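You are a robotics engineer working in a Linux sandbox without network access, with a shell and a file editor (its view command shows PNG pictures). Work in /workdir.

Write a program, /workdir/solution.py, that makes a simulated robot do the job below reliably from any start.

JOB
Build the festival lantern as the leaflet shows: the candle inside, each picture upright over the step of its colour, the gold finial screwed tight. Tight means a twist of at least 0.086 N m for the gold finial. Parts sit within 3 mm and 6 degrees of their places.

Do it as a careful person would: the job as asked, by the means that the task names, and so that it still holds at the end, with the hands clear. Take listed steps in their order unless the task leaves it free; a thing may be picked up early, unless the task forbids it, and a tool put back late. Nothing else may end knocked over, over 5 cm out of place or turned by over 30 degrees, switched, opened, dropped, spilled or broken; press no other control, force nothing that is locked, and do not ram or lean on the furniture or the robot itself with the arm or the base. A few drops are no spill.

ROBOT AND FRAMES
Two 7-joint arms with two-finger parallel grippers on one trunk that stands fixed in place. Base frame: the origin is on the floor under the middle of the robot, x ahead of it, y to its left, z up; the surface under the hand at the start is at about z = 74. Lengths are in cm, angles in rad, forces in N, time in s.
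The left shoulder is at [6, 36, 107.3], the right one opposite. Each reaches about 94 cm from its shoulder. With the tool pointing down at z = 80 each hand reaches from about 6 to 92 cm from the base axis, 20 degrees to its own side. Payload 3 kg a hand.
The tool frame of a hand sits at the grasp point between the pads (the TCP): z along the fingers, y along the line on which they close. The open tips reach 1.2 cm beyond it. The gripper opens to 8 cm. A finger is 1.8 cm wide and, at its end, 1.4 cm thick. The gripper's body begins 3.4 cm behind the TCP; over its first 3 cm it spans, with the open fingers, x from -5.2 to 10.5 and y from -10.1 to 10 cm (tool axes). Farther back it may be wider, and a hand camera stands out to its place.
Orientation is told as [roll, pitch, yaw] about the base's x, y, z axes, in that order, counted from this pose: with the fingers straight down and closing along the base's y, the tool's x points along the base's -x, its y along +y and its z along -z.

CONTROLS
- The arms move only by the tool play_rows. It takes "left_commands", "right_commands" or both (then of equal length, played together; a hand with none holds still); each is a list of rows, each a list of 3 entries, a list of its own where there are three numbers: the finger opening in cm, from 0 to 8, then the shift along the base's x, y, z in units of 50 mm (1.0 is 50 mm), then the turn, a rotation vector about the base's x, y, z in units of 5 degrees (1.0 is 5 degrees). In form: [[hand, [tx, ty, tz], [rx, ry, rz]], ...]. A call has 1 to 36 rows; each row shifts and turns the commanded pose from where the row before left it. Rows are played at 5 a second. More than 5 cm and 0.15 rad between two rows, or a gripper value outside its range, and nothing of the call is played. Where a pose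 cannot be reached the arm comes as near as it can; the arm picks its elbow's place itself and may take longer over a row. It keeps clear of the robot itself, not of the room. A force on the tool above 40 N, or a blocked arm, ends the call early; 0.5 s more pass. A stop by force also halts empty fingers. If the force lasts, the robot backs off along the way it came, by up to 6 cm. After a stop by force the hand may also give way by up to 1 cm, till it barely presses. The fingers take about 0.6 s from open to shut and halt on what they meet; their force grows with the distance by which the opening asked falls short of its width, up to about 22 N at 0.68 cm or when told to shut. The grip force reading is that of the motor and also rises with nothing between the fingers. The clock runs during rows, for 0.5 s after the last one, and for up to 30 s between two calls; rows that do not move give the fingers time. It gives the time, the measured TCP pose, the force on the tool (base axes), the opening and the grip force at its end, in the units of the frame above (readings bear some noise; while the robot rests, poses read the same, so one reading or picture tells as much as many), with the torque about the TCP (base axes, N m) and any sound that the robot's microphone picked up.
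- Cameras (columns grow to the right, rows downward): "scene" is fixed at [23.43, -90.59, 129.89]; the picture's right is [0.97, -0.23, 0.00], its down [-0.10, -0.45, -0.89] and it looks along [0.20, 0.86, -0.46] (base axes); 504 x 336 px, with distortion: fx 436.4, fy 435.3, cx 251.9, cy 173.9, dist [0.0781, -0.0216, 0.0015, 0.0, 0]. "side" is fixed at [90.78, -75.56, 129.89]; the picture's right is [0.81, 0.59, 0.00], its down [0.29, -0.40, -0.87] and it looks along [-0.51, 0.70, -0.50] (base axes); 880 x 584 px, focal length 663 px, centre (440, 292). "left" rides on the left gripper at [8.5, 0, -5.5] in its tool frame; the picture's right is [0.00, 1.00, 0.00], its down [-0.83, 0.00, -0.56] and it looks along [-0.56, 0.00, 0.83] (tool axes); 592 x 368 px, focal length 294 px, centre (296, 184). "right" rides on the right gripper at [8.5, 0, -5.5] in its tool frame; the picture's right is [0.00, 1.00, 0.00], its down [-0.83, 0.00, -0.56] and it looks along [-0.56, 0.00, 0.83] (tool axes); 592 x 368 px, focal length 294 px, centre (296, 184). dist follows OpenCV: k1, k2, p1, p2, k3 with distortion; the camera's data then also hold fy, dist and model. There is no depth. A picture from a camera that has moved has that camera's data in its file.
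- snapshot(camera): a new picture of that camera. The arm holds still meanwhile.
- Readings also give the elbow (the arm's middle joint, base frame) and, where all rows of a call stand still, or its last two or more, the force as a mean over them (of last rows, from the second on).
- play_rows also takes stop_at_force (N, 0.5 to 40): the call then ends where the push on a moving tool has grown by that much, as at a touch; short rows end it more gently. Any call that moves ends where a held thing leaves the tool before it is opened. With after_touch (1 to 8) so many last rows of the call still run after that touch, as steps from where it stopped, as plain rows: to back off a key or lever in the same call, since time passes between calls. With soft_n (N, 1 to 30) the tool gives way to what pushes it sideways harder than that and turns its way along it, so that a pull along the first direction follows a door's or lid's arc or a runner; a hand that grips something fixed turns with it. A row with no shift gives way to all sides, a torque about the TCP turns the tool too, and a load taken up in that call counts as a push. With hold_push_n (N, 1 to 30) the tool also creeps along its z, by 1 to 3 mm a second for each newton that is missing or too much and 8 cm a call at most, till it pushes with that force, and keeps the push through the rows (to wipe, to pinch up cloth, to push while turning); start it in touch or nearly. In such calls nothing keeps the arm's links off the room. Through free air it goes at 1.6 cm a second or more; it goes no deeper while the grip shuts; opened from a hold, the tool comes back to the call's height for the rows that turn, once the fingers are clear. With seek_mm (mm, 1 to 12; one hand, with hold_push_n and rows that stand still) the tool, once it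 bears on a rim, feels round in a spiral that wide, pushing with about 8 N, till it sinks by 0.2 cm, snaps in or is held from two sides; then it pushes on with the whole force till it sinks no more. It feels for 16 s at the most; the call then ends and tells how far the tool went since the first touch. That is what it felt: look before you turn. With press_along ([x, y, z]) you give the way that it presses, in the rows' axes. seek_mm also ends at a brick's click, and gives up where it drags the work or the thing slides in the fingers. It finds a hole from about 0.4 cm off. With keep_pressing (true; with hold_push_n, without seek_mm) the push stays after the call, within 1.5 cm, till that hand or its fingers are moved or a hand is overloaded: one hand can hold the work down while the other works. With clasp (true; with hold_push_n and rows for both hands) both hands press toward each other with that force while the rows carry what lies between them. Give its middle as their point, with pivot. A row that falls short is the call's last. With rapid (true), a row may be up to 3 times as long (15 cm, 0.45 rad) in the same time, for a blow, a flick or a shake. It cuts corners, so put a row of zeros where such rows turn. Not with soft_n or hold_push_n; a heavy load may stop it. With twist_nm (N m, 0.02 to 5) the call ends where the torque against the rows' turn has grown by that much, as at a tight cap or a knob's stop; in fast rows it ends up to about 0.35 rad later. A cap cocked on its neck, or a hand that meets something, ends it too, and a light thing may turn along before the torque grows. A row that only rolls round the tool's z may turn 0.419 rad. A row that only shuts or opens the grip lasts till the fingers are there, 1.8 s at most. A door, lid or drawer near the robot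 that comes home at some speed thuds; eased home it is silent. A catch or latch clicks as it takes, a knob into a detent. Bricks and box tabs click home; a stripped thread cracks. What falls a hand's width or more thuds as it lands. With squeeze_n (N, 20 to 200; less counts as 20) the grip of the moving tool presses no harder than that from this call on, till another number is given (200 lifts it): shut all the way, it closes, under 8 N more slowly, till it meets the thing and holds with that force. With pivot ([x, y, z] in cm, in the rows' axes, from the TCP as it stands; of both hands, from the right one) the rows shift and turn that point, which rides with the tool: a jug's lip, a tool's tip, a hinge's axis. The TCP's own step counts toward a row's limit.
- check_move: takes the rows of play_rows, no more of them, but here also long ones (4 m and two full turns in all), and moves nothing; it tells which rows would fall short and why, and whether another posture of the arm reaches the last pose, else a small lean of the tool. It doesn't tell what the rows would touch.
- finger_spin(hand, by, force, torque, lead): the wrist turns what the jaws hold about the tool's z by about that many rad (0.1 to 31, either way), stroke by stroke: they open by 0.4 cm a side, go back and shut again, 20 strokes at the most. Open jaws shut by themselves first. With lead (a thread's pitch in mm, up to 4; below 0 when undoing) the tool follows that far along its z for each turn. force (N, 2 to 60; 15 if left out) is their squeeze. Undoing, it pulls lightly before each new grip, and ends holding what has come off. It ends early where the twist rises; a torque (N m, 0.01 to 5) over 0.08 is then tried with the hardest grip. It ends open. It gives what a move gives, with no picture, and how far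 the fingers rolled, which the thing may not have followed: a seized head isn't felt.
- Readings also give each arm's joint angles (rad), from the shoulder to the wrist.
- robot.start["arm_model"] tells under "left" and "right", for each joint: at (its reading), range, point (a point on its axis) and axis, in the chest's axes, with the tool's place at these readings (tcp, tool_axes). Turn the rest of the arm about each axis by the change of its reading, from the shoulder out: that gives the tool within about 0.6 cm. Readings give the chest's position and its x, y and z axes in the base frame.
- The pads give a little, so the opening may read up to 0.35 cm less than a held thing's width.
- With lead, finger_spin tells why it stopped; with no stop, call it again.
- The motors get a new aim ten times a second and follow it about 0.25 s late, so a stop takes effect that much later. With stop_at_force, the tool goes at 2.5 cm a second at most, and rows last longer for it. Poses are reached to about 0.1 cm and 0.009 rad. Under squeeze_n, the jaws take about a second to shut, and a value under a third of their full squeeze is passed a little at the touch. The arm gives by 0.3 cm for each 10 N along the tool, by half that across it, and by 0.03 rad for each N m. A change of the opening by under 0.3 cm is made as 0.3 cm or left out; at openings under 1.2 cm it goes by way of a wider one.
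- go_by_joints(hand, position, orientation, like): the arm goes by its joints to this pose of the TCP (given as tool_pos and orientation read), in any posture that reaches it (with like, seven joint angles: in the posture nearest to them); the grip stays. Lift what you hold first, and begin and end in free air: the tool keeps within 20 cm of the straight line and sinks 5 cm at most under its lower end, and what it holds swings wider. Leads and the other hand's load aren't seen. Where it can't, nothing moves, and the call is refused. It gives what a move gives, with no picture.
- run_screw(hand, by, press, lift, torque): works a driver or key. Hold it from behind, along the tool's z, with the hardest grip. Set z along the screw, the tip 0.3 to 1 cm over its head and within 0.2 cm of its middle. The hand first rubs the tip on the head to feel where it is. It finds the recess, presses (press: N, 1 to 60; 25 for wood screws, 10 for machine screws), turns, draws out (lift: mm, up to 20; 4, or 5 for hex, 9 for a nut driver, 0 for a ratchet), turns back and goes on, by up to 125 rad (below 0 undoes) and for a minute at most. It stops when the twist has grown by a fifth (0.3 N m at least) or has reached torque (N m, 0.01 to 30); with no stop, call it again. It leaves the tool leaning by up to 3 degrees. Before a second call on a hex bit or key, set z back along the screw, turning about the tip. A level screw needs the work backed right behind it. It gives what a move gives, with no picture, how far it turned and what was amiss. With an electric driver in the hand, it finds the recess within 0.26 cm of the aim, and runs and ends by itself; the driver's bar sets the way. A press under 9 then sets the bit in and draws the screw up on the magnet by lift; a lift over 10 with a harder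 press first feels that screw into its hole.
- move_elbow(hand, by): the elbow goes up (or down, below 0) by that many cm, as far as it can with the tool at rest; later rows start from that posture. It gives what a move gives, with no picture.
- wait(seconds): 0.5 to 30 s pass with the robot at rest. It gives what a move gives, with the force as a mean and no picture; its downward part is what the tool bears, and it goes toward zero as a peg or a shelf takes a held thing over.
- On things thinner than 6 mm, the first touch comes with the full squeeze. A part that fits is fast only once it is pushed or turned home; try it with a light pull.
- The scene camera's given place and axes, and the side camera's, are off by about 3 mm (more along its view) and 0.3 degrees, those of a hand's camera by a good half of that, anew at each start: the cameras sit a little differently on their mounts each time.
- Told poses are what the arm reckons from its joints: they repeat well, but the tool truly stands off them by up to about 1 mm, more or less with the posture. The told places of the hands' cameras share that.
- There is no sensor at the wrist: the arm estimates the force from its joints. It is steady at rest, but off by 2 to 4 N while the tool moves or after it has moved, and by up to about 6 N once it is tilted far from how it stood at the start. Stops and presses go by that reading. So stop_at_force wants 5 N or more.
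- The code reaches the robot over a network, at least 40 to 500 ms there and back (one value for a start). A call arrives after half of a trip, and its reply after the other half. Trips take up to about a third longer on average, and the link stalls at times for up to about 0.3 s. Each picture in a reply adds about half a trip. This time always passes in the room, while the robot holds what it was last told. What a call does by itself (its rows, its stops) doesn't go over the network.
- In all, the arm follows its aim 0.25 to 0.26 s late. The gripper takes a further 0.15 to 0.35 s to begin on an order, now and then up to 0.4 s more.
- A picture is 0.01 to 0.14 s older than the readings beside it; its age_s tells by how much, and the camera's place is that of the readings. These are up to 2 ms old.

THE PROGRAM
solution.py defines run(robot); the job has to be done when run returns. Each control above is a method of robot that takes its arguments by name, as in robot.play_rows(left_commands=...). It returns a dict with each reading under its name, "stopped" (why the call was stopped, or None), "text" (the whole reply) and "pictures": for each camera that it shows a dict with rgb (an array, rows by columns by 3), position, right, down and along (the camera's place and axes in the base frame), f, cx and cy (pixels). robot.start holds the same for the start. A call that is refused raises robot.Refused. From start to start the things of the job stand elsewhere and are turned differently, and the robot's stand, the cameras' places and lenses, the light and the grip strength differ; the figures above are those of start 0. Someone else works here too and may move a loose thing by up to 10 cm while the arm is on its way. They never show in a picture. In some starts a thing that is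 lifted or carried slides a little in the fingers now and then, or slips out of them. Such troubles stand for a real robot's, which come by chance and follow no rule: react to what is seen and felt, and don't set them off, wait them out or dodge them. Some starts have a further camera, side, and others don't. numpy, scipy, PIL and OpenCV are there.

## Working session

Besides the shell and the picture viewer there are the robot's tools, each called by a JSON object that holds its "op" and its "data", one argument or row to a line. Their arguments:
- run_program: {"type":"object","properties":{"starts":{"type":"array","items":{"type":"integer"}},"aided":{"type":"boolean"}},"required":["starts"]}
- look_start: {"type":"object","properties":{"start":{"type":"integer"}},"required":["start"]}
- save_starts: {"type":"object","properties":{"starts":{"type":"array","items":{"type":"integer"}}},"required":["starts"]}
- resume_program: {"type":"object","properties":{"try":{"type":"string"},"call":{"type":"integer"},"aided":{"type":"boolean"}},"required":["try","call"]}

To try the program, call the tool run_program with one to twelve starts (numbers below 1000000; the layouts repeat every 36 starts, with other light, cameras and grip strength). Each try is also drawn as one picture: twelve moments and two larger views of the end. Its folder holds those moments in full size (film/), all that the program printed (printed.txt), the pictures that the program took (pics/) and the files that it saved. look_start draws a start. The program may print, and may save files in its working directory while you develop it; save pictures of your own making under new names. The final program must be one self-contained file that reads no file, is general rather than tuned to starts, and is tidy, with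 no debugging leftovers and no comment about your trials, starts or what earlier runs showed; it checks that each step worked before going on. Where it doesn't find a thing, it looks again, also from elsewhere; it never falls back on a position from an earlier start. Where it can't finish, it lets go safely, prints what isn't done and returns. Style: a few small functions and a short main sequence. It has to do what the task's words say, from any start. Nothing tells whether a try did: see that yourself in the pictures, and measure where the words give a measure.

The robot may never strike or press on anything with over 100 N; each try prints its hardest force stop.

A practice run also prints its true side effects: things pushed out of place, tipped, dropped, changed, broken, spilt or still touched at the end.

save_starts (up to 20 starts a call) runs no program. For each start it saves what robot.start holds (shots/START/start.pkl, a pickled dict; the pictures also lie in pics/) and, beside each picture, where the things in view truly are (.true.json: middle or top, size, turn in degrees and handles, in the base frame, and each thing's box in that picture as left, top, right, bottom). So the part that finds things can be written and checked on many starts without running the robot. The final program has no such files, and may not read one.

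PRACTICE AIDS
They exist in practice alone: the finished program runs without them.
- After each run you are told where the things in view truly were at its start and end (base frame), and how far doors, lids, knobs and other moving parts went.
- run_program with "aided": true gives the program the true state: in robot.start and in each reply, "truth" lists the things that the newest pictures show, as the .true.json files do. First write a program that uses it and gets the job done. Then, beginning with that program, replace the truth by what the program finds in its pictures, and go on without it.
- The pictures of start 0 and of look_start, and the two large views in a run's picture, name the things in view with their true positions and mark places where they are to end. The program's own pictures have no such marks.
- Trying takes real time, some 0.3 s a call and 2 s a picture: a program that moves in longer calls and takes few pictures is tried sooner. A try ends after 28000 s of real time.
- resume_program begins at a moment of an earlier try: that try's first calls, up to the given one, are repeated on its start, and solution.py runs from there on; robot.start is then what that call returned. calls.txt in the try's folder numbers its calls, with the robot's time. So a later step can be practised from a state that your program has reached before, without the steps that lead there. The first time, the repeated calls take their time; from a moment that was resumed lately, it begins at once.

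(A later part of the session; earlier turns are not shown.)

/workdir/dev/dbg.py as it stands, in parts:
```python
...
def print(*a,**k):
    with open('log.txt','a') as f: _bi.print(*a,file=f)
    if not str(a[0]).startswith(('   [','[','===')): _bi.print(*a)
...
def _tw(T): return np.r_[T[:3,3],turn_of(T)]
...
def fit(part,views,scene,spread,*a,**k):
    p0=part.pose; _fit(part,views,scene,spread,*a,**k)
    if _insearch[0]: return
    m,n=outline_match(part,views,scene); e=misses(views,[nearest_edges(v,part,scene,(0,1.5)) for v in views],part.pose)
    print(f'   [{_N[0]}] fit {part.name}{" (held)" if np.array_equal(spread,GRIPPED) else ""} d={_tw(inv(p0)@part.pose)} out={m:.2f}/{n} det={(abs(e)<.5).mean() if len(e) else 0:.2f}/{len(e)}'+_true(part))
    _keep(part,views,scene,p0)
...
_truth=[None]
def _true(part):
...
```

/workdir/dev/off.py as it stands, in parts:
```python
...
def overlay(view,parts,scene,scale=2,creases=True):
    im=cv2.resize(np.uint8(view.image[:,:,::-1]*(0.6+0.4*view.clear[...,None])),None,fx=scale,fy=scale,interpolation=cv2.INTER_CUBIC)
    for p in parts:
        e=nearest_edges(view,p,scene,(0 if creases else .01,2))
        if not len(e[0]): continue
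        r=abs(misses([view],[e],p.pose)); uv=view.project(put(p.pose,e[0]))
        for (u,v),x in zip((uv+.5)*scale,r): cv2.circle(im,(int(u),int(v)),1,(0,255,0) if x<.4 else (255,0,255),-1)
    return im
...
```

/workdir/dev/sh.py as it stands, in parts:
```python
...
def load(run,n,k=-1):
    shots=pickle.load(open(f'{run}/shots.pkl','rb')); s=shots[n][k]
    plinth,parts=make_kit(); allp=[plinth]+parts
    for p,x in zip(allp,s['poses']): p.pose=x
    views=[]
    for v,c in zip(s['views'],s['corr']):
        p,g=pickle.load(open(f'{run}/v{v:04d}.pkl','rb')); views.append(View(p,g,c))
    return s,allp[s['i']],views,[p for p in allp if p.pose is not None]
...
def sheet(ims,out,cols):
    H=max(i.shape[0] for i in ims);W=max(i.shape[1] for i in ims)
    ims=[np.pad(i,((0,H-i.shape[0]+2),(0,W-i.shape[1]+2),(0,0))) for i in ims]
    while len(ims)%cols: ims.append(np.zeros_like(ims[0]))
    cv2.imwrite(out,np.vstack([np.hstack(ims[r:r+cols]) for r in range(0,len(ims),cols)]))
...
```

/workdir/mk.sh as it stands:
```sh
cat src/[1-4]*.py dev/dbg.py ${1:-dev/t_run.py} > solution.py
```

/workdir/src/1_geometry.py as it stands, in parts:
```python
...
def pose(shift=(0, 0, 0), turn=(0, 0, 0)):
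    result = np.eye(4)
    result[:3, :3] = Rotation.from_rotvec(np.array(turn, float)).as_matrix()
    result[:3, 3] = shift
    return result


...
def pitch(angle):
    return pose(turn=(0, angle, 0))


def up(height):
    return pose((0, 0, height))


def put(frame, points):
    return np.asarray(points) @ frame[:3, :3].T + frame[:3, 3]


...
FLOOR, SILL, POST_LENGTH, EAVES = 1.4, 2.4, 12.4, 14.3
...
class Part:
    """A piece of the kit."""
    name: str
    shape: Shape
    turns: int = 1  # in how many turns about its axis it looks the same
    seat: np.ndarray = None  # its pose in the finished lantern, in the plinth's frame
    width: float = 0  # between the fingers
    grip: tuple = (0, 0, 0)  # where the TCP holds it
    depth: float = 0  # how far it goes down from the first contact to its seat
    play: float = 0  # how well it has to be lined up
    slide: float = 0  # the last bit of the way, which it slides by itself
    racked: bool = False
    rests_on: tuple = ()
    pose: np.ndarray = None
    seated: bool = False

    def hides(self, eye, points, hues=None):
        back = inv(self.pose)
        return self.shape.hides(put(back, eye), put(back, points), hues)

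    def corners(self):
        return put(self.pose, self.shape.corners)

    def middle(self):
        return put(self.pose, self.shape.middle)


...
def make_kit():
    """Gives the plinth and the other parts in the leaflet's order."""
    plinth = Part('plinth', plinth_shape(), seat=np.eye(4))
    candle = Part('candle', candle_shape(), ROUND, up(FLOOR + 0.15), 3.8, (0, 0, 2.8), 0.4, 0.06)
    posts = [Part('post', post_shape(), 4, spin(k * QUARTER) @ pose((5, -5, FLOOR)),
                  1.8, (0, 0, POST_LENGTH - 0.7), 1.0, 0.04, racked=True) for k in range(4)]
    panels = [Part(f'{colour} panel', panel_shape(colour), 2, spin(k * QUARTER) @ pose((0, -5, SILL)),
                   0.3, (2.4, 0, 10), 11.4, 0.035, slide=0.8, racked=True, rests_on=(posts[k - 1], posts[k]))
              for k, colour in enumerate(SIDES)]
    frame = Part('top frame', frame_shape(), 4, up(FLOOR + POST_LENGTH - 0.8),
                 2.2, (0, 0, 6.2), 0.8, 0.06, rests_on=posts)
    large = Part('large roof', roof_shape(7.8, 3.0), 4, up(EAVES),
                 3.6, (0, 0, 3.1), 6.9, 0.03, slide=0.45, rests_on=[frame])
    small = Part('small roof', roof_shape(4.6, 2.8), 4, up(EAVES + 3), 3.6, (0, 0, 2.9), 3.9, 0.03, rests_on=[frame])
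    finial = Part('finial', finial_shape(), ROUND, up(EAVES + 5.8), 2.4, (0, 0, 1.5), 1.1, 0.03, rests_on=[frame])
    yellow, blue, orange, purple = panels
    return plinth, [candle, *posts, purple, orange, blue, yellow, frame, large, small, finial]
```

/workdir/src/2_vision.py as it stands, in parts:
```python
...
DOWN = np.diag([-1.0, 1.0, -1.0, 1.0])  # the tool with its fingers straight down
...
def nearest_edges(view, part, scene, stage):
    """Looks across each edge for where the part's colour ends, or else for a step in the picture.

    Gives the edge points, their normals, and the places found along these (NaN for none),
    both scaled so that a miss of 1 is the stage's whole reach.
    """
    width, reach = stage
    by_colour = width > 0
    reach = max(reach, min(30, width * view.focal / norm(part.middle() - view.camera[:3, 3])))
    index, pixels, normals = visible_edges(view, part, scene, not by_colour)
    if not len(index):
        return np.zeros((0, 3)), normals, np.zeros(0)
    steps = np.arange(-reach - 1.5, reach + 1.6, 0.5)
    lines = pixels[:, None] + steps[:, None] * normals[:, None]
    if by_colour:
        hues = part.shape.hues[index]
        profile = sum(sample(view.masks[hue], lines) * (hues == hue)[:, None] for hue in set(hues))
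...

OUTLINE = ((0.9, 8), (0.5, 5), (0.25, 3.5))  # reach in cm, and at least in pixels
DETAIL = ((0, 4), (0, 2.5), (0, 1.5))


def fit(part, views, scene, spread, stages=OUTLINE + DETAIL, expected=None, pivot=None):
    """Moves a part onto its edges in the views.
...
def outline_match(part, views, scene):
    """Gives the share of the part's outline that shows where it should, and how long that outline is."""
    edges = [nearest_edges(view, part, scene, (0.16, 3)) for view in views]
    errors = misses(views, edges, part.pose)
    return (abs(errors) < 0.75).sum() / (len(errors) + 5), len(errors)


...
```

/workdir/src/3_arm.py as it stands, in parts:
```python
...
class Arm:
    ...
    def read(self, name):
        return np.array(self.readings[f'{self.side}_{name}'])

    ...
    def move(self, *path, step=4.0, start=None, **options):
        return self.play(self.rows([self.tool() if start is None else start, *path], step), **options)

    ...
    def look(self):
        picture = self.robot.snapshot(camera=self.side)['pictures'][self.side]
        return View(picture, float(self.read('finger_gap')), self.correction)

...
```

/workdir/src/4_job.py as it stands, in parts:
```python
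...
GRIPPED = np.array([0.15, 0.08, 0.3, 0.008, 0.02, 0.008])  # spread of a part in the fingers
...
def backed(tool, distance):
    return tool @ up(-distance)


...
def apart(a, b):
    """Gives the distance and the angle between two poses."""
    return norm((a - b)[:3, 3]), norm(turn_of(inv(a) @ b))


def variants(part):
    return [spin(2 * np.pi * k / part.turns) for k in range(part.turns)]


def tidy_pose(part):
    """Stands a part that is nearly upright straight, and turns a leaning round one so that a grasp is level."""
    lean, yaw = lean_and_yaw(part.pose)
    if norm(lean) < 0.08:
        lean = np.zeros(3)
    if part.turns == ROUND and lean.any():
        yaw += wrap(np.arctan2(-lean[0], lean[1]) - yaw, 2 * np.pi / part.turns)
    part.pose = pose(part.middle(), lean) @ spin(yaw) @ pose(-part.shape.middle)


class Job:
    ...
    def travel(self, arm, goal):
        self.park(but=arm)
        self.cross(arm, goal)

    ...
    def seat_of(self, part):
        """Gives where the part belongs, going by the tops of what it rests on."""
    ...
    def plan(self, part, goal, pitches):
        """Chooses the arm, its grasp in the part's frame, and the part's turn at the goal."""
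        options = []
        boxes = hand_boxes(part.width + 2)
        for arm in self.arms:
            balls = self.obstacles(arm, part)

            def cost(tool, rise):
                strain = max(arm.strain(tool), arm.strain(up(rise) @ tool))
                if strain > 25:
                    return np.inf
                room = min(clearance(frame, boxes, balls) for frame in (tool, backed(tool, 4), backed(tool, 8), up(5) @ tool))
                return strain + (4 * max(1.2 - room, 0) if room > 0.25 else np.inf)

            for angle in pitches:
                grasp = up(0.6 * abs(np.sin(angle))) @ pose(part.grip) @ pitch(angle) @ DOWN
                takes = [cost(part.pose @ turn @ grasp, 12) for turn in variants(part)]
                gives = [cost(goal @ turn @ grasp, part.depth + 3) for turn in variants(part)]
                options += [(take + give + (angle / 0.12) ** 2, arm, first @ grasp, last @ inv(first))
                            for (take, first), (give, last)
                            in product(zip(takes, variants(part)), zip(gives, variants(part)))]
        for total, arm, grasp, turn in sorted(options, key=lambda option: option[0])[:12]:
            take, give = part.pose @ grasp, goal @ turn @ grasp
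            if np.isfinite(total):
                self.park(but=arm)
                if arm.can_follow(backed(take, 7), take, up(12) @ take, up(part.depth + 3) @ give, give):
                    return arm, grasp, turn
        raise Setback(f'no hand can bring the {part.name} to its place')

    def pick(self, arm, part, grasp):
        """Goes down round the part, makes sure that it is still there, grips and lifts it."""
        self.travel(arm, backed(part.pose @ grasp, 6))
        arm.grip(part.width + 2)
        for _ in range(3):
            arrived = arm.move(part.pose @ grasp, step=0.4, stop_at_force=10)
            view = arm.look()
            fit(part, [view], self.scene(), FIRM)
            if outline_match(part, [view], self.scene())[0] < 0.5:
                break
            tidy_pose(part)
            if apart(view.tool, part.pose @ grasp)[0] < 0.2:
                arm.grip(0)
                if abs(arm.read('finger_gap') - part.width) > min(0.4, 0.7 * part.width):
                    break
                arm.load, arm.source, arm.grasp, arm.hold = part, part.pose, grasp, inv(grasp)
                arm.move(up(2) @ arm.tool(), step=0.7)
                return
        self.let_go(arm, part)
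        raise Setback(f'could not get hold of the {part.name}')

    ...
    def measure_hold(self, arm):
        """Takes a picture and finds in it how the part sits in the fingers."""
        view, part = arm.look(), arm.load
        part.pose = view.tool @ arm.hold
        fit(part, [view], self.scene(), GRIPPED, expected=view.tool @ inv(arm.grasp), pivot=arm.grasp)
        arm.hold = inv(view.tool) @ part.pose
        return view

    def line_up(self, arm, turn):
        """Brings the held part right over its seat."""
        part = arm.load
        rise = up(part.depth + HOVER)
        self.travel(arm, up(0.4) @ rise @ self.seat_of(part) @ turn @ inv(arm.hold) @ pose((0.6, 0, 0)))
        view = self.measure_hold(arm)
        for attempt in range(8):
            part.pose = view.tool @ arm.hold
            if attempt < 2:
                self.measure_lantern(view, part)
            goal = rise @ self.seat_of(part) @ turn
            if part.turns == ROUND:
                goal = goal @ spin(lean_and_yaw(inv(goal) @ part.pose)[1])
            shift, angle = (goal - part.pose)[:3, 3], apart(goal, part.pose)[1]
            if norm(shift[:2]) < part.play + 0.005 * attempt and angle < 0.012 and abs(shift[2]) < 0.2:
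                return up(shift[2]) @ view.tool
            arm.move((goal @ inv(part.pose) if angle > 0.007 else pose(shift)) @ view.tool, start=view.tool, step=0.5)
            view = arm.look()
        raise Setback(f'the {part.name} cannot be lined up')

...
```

View /workdir/dev/a.png

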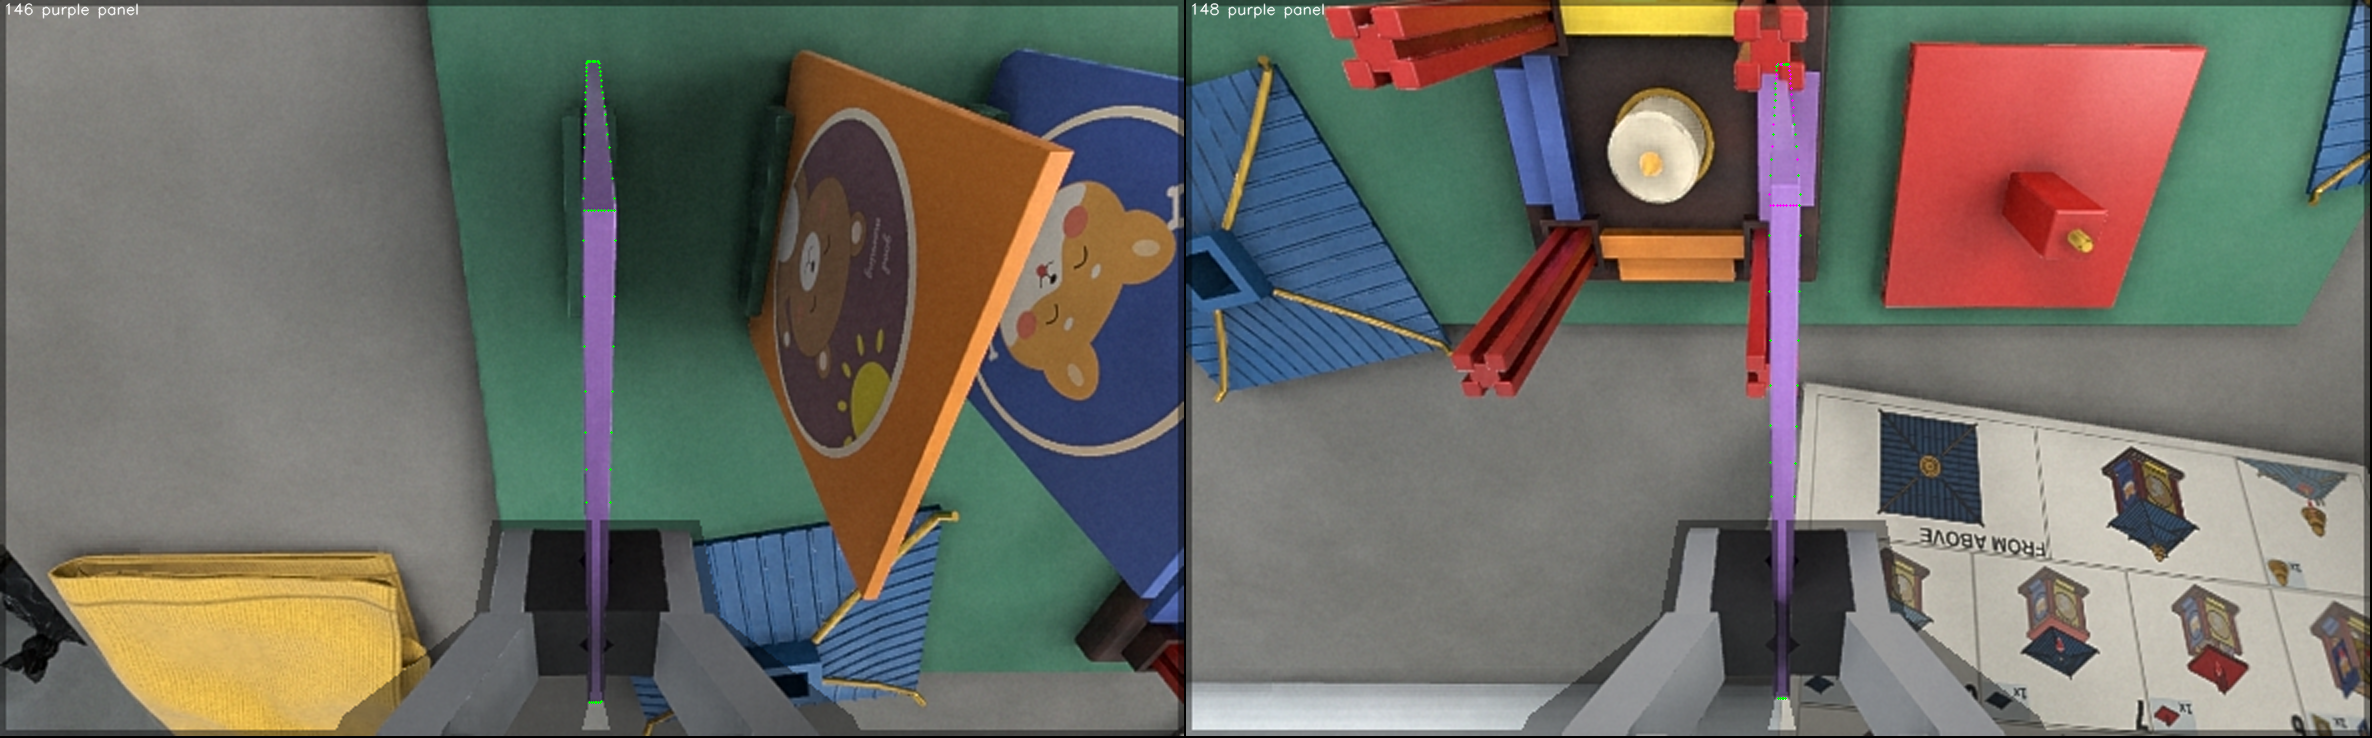

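```bash
cd /workdir && python - <<'EOF'
s=open('src/1_geometry.py').read()
s=s.replace("    grip: tuple = (0, 0, 0)  # where the TCP holds it\n","    grip: float = 0  # the height at which the TCP holds it\n")
s=s.replace("(0, 0, 2.8), 0.4","2.8, 0.4").replace("(0, 0, POST_LENGTH - 0.7)","11.5").replace("(2.4, 0, 10)","8.6").replace("(0, 0, 6.2)","6.0").replace("(0, 0, 3.1)","3.1").replace("(0, 0, 2.9)","2.8").replace("(0, 0, 1.5)","1.5")
open('src/1_geometry.py','w').write(s)

s=open('src/2_vision.py').read()
s=s.replace("    width, reach = stage\n    by_colour = width > 0\n","    by_colour, width, reach = stage\n")
s=s.replace('''OUTLINE = ((0.9, 8), (0.5, 5), (0.25, 3.5))  # reach in cm, and at least in pixels
DETAIL = ((0, 4), (0, 2.5), (0, 1.5))
''','''OUTLINE = ((True, 0.9, 8), (True, 0.5, 5), (True, 0.25, 3.5))  # by colour, reach in cm, least reach in pixels
CREASES = ((False, 0.9, 8), (False, 0.4, 5))
DETAIL = ((False, 0, 4), (False, 0, 2.5), (False, 0, 1.5))
''').replace("scene, (0.16, 3))","scene, (True, 0.16, 3))")
open('src/2_vision.py','w').write(s)

s=open('src/4_job.py').read()
s=s.replace("grasp = up(0.6 * abs(np.sin(angle))) @ pose(part.grip) @ pitch(angle) @ DOWN","grasp = grasp_of(part, angle)")
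s=s.replace('''def tidy_pose(''','''def grasp_of(part, angle):
    """Gives the tool's pose in the part's frame, pitched by angle and with the palm clear of the part."""
    grasp = up(part.grip + 0.6 * abs(np.sin(angle))) @ pitch(angle) @ DOWN
    return backed(grasp, max(-2.8 - put(inv(grasp), part.shape.corners)[:, 2].min(), 0))


def tidy_pose(''')
s=s.replace("GRIPPED, expected=view.tool @ inv(arm.grasp), pivot=arm.grasp)","GRIPPED, OUTLINE + CREASES + DETAIL, view.tool @ inv(arm.grasp), arm.grasp)")
s=s.replace('''        self.travel(arm, up(0.4) @ rise @ self.seat_of(part) @ turn @ inv(arm.hold) @ pose((0.6, 0, 0)))
        view = self.measure_hold(arm)
''','''        aside = pose((0, -4 if part.name.endswith('panel') else 0, 0.4))  # clear of the step of its colour
        self.travel(arm, rise @ self.seat_of(part) @ aside @ turn @ inv(arm.hold))
        view = self.measure_hold(arm)
''').replace("            if attempt < 2:","            if attempt < 3:")
s=s.replace('''        for _ in range(3):
            arrived = arm.move(part.pose @ grasp, step=0.4, stop_at_force=10)
            view = arm.look()
''','''        tool = arm.tool()
        for attempt in range(4):
            arm.move(part.pose @ grasp, start=tool, step=0.4, stop_at_force=10)
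            view = arm.look()
            tool = view.tool
''').replace("            if apart(view.tool, part.pose @ grasp)[0] < 0.2:","            if (abs((inv(tool) @ part.pose @ grasp)[:3, 3]) < (0.2, 0.06 + 0.04 * attempt, 0.2)).all():")
open('src/4_job.py','w').write(s)
for f in('dev/dbg.py','dev/off.py'):
    s=open(f).read(); s=s.replace("scene,(0,1.5))","scene,DETAIL[-1])").replace("(0 if creases else .01,2)","(not creases,0,2)"); open(f,'w').write(s)
EOF
sh mk.sh; cat > dev/t4.py <<'EOF'
from sh import *
S._insearch[0]=1; ims=[]
for run,ns in(('014_start7',(144,176,199,252,282,254,286,146,49,71,97,117,99,119,315,317,28)),('015_start7',(146,148,190))):
  for n in ns:
    try: s,part,views,scene=load('runs/'+run,n,0)
    except KeyError: continue
    v=views[0]; th=pickle.load(open(f'runs/{run}/v{n:04d}.pkl','rb'))[0]['truth']; S._truth[0]=th
    g={'post':up(11.7),'top frame':up(6.2),'candle':up(2.8)}.get(part.name,up(9.8) if run<'015' else pose((2.4,0,10)))
    h0=inv(s['before'])@v.tool
    G=min((t@g@pitch(a)@DOWN if not a else t@up(.117)@g@pitch(a)@DOWN for t in variants(part) for a in(0,.13,-.13)),key=lambda G:apart(G,h0)[1]+apart(G,h0)[0]*.1)
    out=[]
    for st in(OUTLINE+DETAIL,OUTLINE+CREASES+DETAIL):
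        part.pose=v.tool@inv(G); fit(part,views,scene,GRIPPED,st,part.pose,G)
        d=S._tw(inv(v.tool)@part.pose@G); out.append(f'{d[:3]} {(d[3:]*1000).round()}')
    print(n,part.name,*out,S._true(part))
    if 'panel' in part.name: ims.append(overlay(v,[part],scene,3)[:900,800:980])
sheet(ims,'dev/a.png',11)
EOF
python dev/t4.py
```

```text
144 purple panel [-0.25  0.   -0.33] [ -1. -62.   0.] [ 0.04  0.01 -0.03] [ -0. -17.  -2.]  | err [0.07 0.06 0.22] yaw 0.2 tilt 0.7/0
176 orange panel [-0.05 -0.02 -0.14] [ -1. -14.   4.] [-0.05 -0.02 -0.14] [ -1. -14.   3.]  | err [0.05 0.03 0.24] yaw -0.1 tilt 0.8/0
199 orange panel [-0.07  0.   -0.05] [ -1. -12.  -1.] [-0.07  0.   -0.05] [ -1. -12.  -1.]  | err [0.04 0.07 0.16] yaw -0.1 tilt 0.9/0
252 blue panel [-0.1  -0.02 -0.26] [ -3. -20.   3.] [-0.1  -0.02 -0.26] [ -3. -20.   3.]  | err [-0.01  0.06  0.3 ] yaw 0.2 tilt 1.1/0
282 yellow panel [-0.06 -0.02 -0.03] [ -2. -13.   3.] [-0.06 -0.02 -0.03] [ -2. -13.   3.]  | err [0.07 0.03 0.17] yaw -0.5 tilt 0.8/0
254 blue panel [ 0.06 -0.01 -0.15] [-4. -9. -0.] [ 0.04 -0.01 -0.3 ] [-4. -1.  1.]  | err [-0.22  0.07  0.34] yaw 0.1 tilt 1.6/2
286 yellow panel [ 0.04 -0.01  0.07] [11. 18.  0.] [ 0.1  -0.   -0.02] [-0. 14.  1.]  | err [-0.03 -0.13  0.23] yaw -0.2 tilt 1.7/1
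146 purple panel [ 0.07  0.01 -0.06] [ -1. -16.  -3.] [-0.08  0.01  0.16] [  3. -10.  -2.]  | err [ 0.09  0.03 -0.03] yaw 0.2 tilt 0.8/1
49 post [ 0.08  0.   -0.04] [10. -3.  5.] [ 0.06  0.   -0.03] [10. -1.  4.]  | err [ 0.03 -0.03 -0.15] yaw -0.2 tilt 0.6/0
71 post [-0.03  0.01 -0.02] [8. 1. 3.] [ 0.    0.01 -0.04] [ 8. -1.  3.]  | err [ 0.04 -0.   -0.11] yaw 0.1 tilt 0.6/0
97 post [-0.07  0.   -0.04] [3. 4. 3.] [-0.07  0.   -0.03] [3. 4. 3.]  | err [ 0.   -0.14 -0.18] yaw -0.3 tilt 0.7/0
117 post [ 0.02  0.   -0.14] [6. 3. 1.] [ 0.02  0.   -0.15] [6. 3. 1.]  | err [-0.01 -0.08 -0.08] yaw -0.0 tilt 0.5/0
99 post [-0.    0.   -0.06] [ 6. -2. -0.] [-0.    0.   -0.06] [ 6. -1. -1.]  | err [ 0.08 -0.04 -0.21] yaw -0.1 tilt 0.5/0
119 post [ 0.06  0.   -0.16] [ 5. -1.  2.] [ 0.06  0.   -0.16] [ 5. -0.  2.]  | err [ 0.05  0.02 -0.06] yaw 0.1 tilt 0.5/1
315 top frame [ 0.13  0.01 -0.11] [1. 6. 3.] [ 0.12  0.01 -0.11] [1. 7. 2.]  | err [-0.01  0.01 -0.12] yaw -0.3 tilt 0.5/0
317 top frame [ 0.13  0.02 -0.11] [2. 7. 2.] [ 0.12  0.02 -0.1 ] [3. 8. 3.]  | err [ 0.02  0.   -0.11] yaw 0.3 tilt 0.6/0
28 candle [-0.11 -0.    0.12] [ -3. -17.  -0.] [-0.11 -0.    0.11] [ -2. -17.  -0.]  | err [ 0.05  0.26 -0.01] yaw -23.2 tilt 1.1/0
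146 purple panel [-0.04  0.02  0.09] [ 5. -2. -3.] [-0.04  0.02  0.09] [ 5. -2. -3.]  | err [0.11 0.07 0.  ] yaw -0.2 tilt 0.4/0
148 purple panel [-0.06 -0.01  0.19] [ -6. -12.   1.] [ 0.04 -0.    0.19] [ -1. -39.   0.]  | err [-0.08  0.06  0.16] yaw 0.4 tilt 2.3/3
190 orange panel [0.05 0.01 0.07] [  5. -12.  -1.] [-0.07  0.    0.11] [ 5. -0. -0.]  | err [0.1  0.07 0.01] yaw 0.1 tilt 0.5/0
```

View /workdir/dev/a.png

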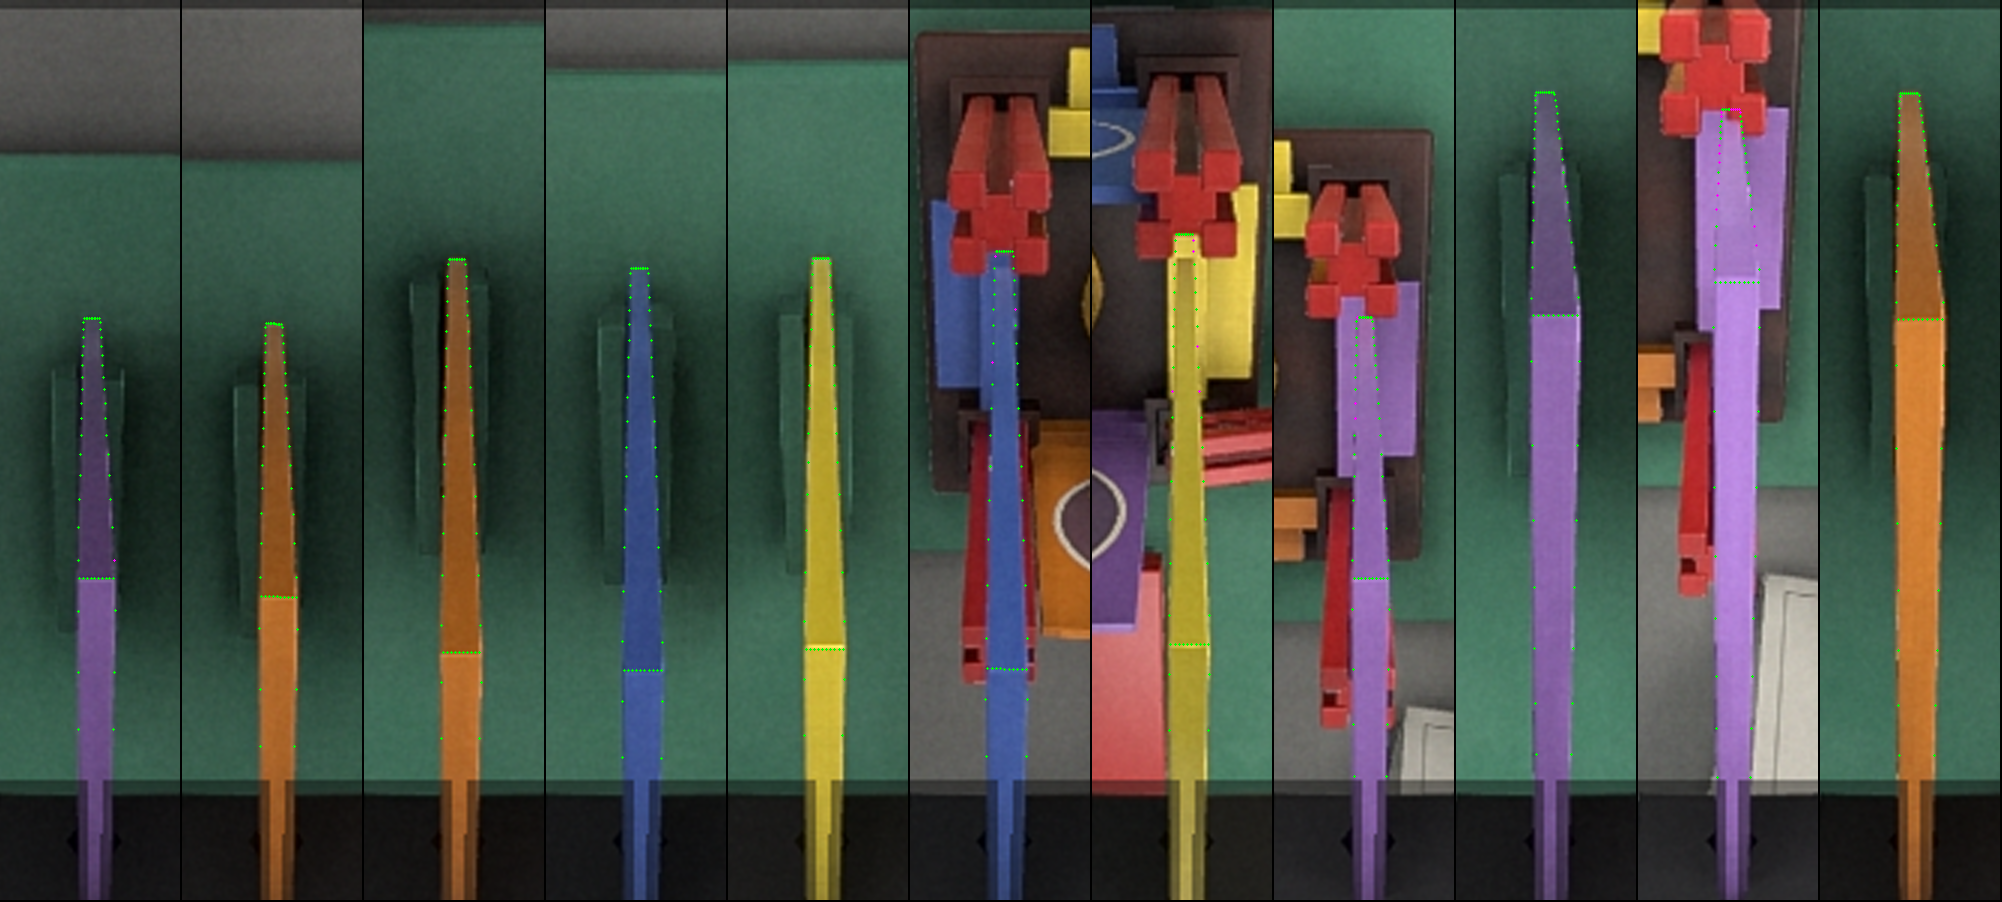

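```bash
cd /workdir && ls && cat src/1_geometry.py
```

```text
dev
log.txt
mk.sh
pics
res.sh
runs
shots
solution.py
src
start0
"""Builds the festival lantern with two arms, guided by the cameras on the hands.

Lengths are in cm and angles in rad. A pose is a 4 x 4 matrix; a part's own
frame has its origin under its middle and z up.
"""
from copy import copy
from dataclasses import dataclass
from itertools import cycle, product

import cv2
import numpy as np
from numpy.linalg import inv, norm
from scipy.optimize import least_squares
from scipy.spatial import ConvexHull
from scipy.spatial.transform import Rotation

TABLE, BOARD, RACK = 74.0, 75.2, 76.7  # heights of their tops
QUARTER = np.pi / 2
ROUND = 12  # so many turns are tried for a round part


class Setback(Exception):
    """A step did not work out; the job may look again and retry."""


# ---------------------------------------------------------------- geometry

def pose(shift=(0, 0, 0), turn=(0, 0, 0)):
    result = np.eye(4)
    result[:3, :3] = Rotation.from_rotvec(np.array(turn, float)).as_matrix()
    result[:3, 3] = shift
    return result


def spin(angle):
    return pose(turn=(0, 0, angle))


def pitch(angle):
    return pose(turn=(0, angle, 0))


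def up(height):
    return pose((0, 0, height))


def put(frame, points):
    return np.asarray(points) @ frame[:3, :3].T + frame[:3, 3]


def turn_of(frame):
    return Rotation.from_matrix(frame[:3, :3]).as_rotvec()


def tilt_of(frame):
    return np.arccos(np.clip(frame[2, 2], -1, 1))


def lean_and_yaw(frame):
    """Splits a rotation into a turn about the vertical and a lean after it."""
    hinge = np.cross((0, 0, 1), frame[:3, 2])
    lean = hinge / (norm(hinge) + 1e-12) * tilt_of(frame)
    level = pose(turn=-lean) @ frame
    return lean, np.arctan2(level[1, 0], level[0, 0])


def wrap(angle, period=2 * np.pi):
    return (angle + period / 2) % period - period / 2


def box(colour, xs, ys, zs):
    return [(colour, np.array(list(product(xs, ys, zs)), float))]


def lathe(colour, *profile, sides=24):
    angles = (np.arange(sides) + 0.5) * 2 * np.pi / sides
    return [(colour, np.array([(r * np.cos(a), r * np.sin(a), z)
                               for r, z in profile for a in angles]))]


def pyramid(colour, *profile):
    return lathe(colour, *[(half * np.sqrt(2), z) for half, z in profile], sides=4)


def moved(frame, solids):
    return [(colour, put(frame, corners)) for colour, corners in solids]


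def around(solids, count=4):
    return sum((moved(spin(k * 2 * np.pi / count), solids) for k in range(count)), [])


def tube(colour, inner, outer, zs):
    return around(box(colour, (inner, outer), (-outer, outer), zs))


class Shape:
    """Coloured convex solids with points along the edges of the sharp ones."""

    def __init__(self, sharp, rounded=(), fewest=1):
        self.sharp, self.rounded = sharp, rounded
        self.solids = solids = [*sharp, *rounded]
        hulls = [ConvexHull(corners) for _, corners in solids]
        self.colours = np.array([colour for colour, _ in solids])
        self.planes = [np.unique(hull.equations.round(6), axis=0) for hull in hulls]
        self.corners = np.vstack([corners for _, corners in solids])
        self.low, self.high = self.corners.min(0), self.corners.max(0)
        self.middle = (self.low + self.high) / 2
        samples = [(*sample, hull.points.mean(0), [k] * 3)
                   for k, hull in enumerate(hulls[:len(sharp)]) for sample in self.along_edges(hull, fewest)]
        samples = np.array(samples)
        samples = samples[self.on_surface(samples)].transpose(1, 0, 2)
        self.points, self.tangents, self.face_a, self.face_b, self.centres, owners = samples
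        self.hues = self.colours[owners[:, 0].astype(int)]

    @staticmethod
    def along_edges(hull, fewest):
        for i, neighbours in enumerate(hull.neighbors):
            for j in neighbours[neighbours > i]:
                a, b = hull.equations[[i, j], :3]
                if a @ b < 0.9999:
                    p, q = hull.points[np.intersect1d(hull.simplices[i], hull.simplices[j])]
                    count = max(fewest, round(5 * np.sqrt(norm(q - p))))
                    for k in range(count):
                        yield p + (q - p) * (k + 0.5) / count, (q - p) / norm(q - p), a, b

    def on_surface(self, samples):
        """Tells which edge points are not on a seam between solids of one colour."""
        points, _, a, b, _, owners = samples.transpose(1, 0, 2)
        owners = owners[:, 0].astype(int)
        free = np.ones(len(points), bool)
        for k, planes in enumerate(self.planes):
            kin = (self.colours[owners] == self.colours[k]) & (owners != k)
            for way in (a + b, a - b, b - a):
                free &= ~kin | (((points + 0.01 * way) @ planes[:, :3].T + planes[:, 3]).max(1) > 0)
        return free

    def hides(self, eye, points, hues=None):
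        """Tells which points lie behind the shape, or behind solids of their own hue."""
        rays = eye - points
        lengths = norm(rays, axis=1)
        off_line = norm(np.cross(rays, eye - self.middle), axis=1) / lengths
        near = off_line < norm(self.high - self.middle)
        hidden = np.zeros(len(points), bool)
        for colour, planes in zip(self.colours, self.planes):
            k = np.flatnonzero(near if hues is None else near & (hues == colour))
            if len(k):
                rate = rays[k] @ planes[:, :3].T + 1e-12
                crossing = -(points[k] @ planes[:, :3].T + planes[:, 3] + 0.005) / rate
                enter = np.where(rate < 0, crossing, 0).max(1).clip(0)
                leave = np.where(rate > 0, crossing, 1).min(1).clip(None, 1)
                hidden[k] |= (leave - enter) * lengths[k] > 0.01
        return hidden

    def edges_facing(self, eye, creases):
        """Gives the points on the solids' outlines, and on their creases if asked."""
        rays = (eye - self.points) / norm(eye - self.points, axis=1, keepdims=True)
        a, b = (rays * self.face_a).sum(1), (rays * self.face_b).sum(1)
        sharp = (self.face_a * self.face_b).sum(1) < 0.85
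        return np.flatnonzero((a * b < 0) | ((np.minimum(a, b) > 0.1) & sharp & creases))


# ---------------------------------------------------------------- the kit

SIDES = ('yellow', 'blue', 'orange', 'purple')  # the steps, anticlockwise from the plinth's -y
FLOOR, SILL, POST_LENGTH, EAVES = 1.4, 2.4, 12.4, 14.3


def plinth_shape():
    sockets = around(moved(pose((5, 5, 0)), tube('brown', 1.065, 1.4, (FLOOR, SILL))))
    ring = around(box('gold', (2.055, 2.3), (-0.3, 0.3), (FLOOR, 1.9)), 24)
    steps = [moved(spin(k * QUARTER), box(colour, (-3.6, 3.6), (-5.6, -4.4), (FLOOR, SILL))
                   + box(colour, (-3, 3), (-7.1, -5.6), (FLOOR, 1.9)))
             for k, colour in enumerate(SIDES)]
    return Shape(sum(steps, sockets + ring), pyramid('brown', (7.5, 0), (7.5, FLOOR)))


def post_shape():
    return Shape(pyramid('red', (0.5, 0), (0.5, POST_LENGTH))
                 + around(box('red', (0.225, 0.89), (0.225, 0.89), (0, POST_LENGTH))))


def panel_shape(colour):
    return Shape(box(colour, (-4.4, 4.4), (-0.15, 0.15), (0, 10.5)), fewest=10)


def frame_shape():
    return Shape(around(box('red', (3.5, 6.5), (3.5, 6.5), (0, 0.75)))
                 + pyramid('red', (6.48, 0.8), (6.48, 1.28)) + pyramid('red', (1.08, 1.28), (1.08, 6.98))
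                 + lathe('gold', (0.3, 6.98), (0.3, 8.1), sides=12),
                 around(box('gold', (6, 6.45), (-3.5, 3.5), (0, 0.75))))


def roof_shape(half, height):
    slopes = around([('blue', np.array([(x, side * x, z) for side in (-1, 1) for x, z in
                                        ((half - 0.6, 0.1), (1.75, 0.1), (1.75, height - 1.1))]))])
    return Shape(tube('blue', 1.15, half, (0, 0.35)) + tube('blue', 1.15, 1.8, (0.35, height)), slopes)


def candle_shape():
    return Shape(lathe('cream', (1.8, 0), (1.9, 0.1), (1.9, 3.4), (1.7, 3.6))
                 + lathe('gold', (0.25, 3.6), (0.45, 4.2), (0.12, 5.35), sides=12))


def finial_shape():
    return Shape(lathe('gold', (1.65, 0), (1.65, 0.3)) + lathe('gold', (1.2, 0.3), (1.2, 1.3), (0.65, 1.75))
                 + lathe('gold', (0.62, 1.75), (0.83, 2.25), (0.7, 2.65), (0.05, 3.2)))


@dataclass(eq=False)
class Part:
    """A piece of the kit."""
    name: str
    shape: Shape
    turns: int = 1  # in how many turns about its axis it looks the same
    seat: np.ndarray = None  # its pose in the finished lantern, in the plinth's frame
    width: float = 0  # between the fingers
    grip: float = 0  # the height at which the TCP holds it
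    depth: float = 0  # how far it goes down from the first contact to its seat
    play: float = 0  # how well it has to be lined up
    slide: float = 0  # the last bit of the way, which it slides by itself
    racked: bool = False
    rests_on: tuple = ()
    pose: np.ndarray = None
    seated: bool = False

    def hides(self, eye, points, hues=None):
        back = inv(self.pose)
        return self.shape.hides(put(back, eye), put(back, points), hues)

    def corners(self):
        return put(self.pose, self.shape.corners)

    def middle(self):
        return put(self.pose, self.shape.middle)


def joined(parts):
    """Gives the lantern that these parts make when they are in their seats."""
    return Part('lantern', Shape(sum((moved(part.seat, part.shape.sharp) for part in parts), []),
                                 sum((moved(part.seat, part.shape.rounded) for part in parts), [])))


def make_kit():
    """Gives the plinth and the other parts in the leaflet's order."""
    plinth = Part('plinth', plinth_shape(), seat=np.eye(4))
    candle = Part('candle', candle_shape(), ROUND, up(FLOOR + 0.15), 3.8, 2.8, 0.4, 0.06)
    posts = [Part('post', post_shape(), 4, spin(k * QUARTER) @ pose((5, -5, FLOOR)),
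                  1.8, 11.5, 1.0, 0.04, racked=True) for k in range(4)]
    panels = [Part(f'{colour} panel', panel_shape(colour), 2, spin(k * QUARTER) @ pose((0, -5, SILL)),
                   0.3, 8.6, 11.4, 0.035, slide=0.8, racked=True, rests_on=(posts[k - 1], posts[k]))
              for k, colour in enumerate(SIDES)]
    frame = Part('top frame', frame_shape(), 4, up(FLOOR + POST_LENGTH - 0.8),
                 2.2, 6.0, 0.8, 0.06, rests_on=posts)
    large = Part('large roof', roof_shape(7.8, 3.0), 4, up(EAVES),
                 3.6, 3.1, 6.9, 0.03, slide=0.45, rests_on=[frame])
    small = Part('small roof', roof_shape(4.6, 2.8), 4, up(EAVES + 3), 3.6, 2.8, 3.9, 0.03, rests_on=[frame])
    finial = Part('finial', finial_shape(), ROUND, up(EAVES + 5.8), 2.4, 1.5, 1.1, 0.03, rests_on=[frame])
    yellow, blue, orange, purple = panels
    return plinth, [candle, *posts, purple, orange, blue, yellow, frame, large, small, finial]
```

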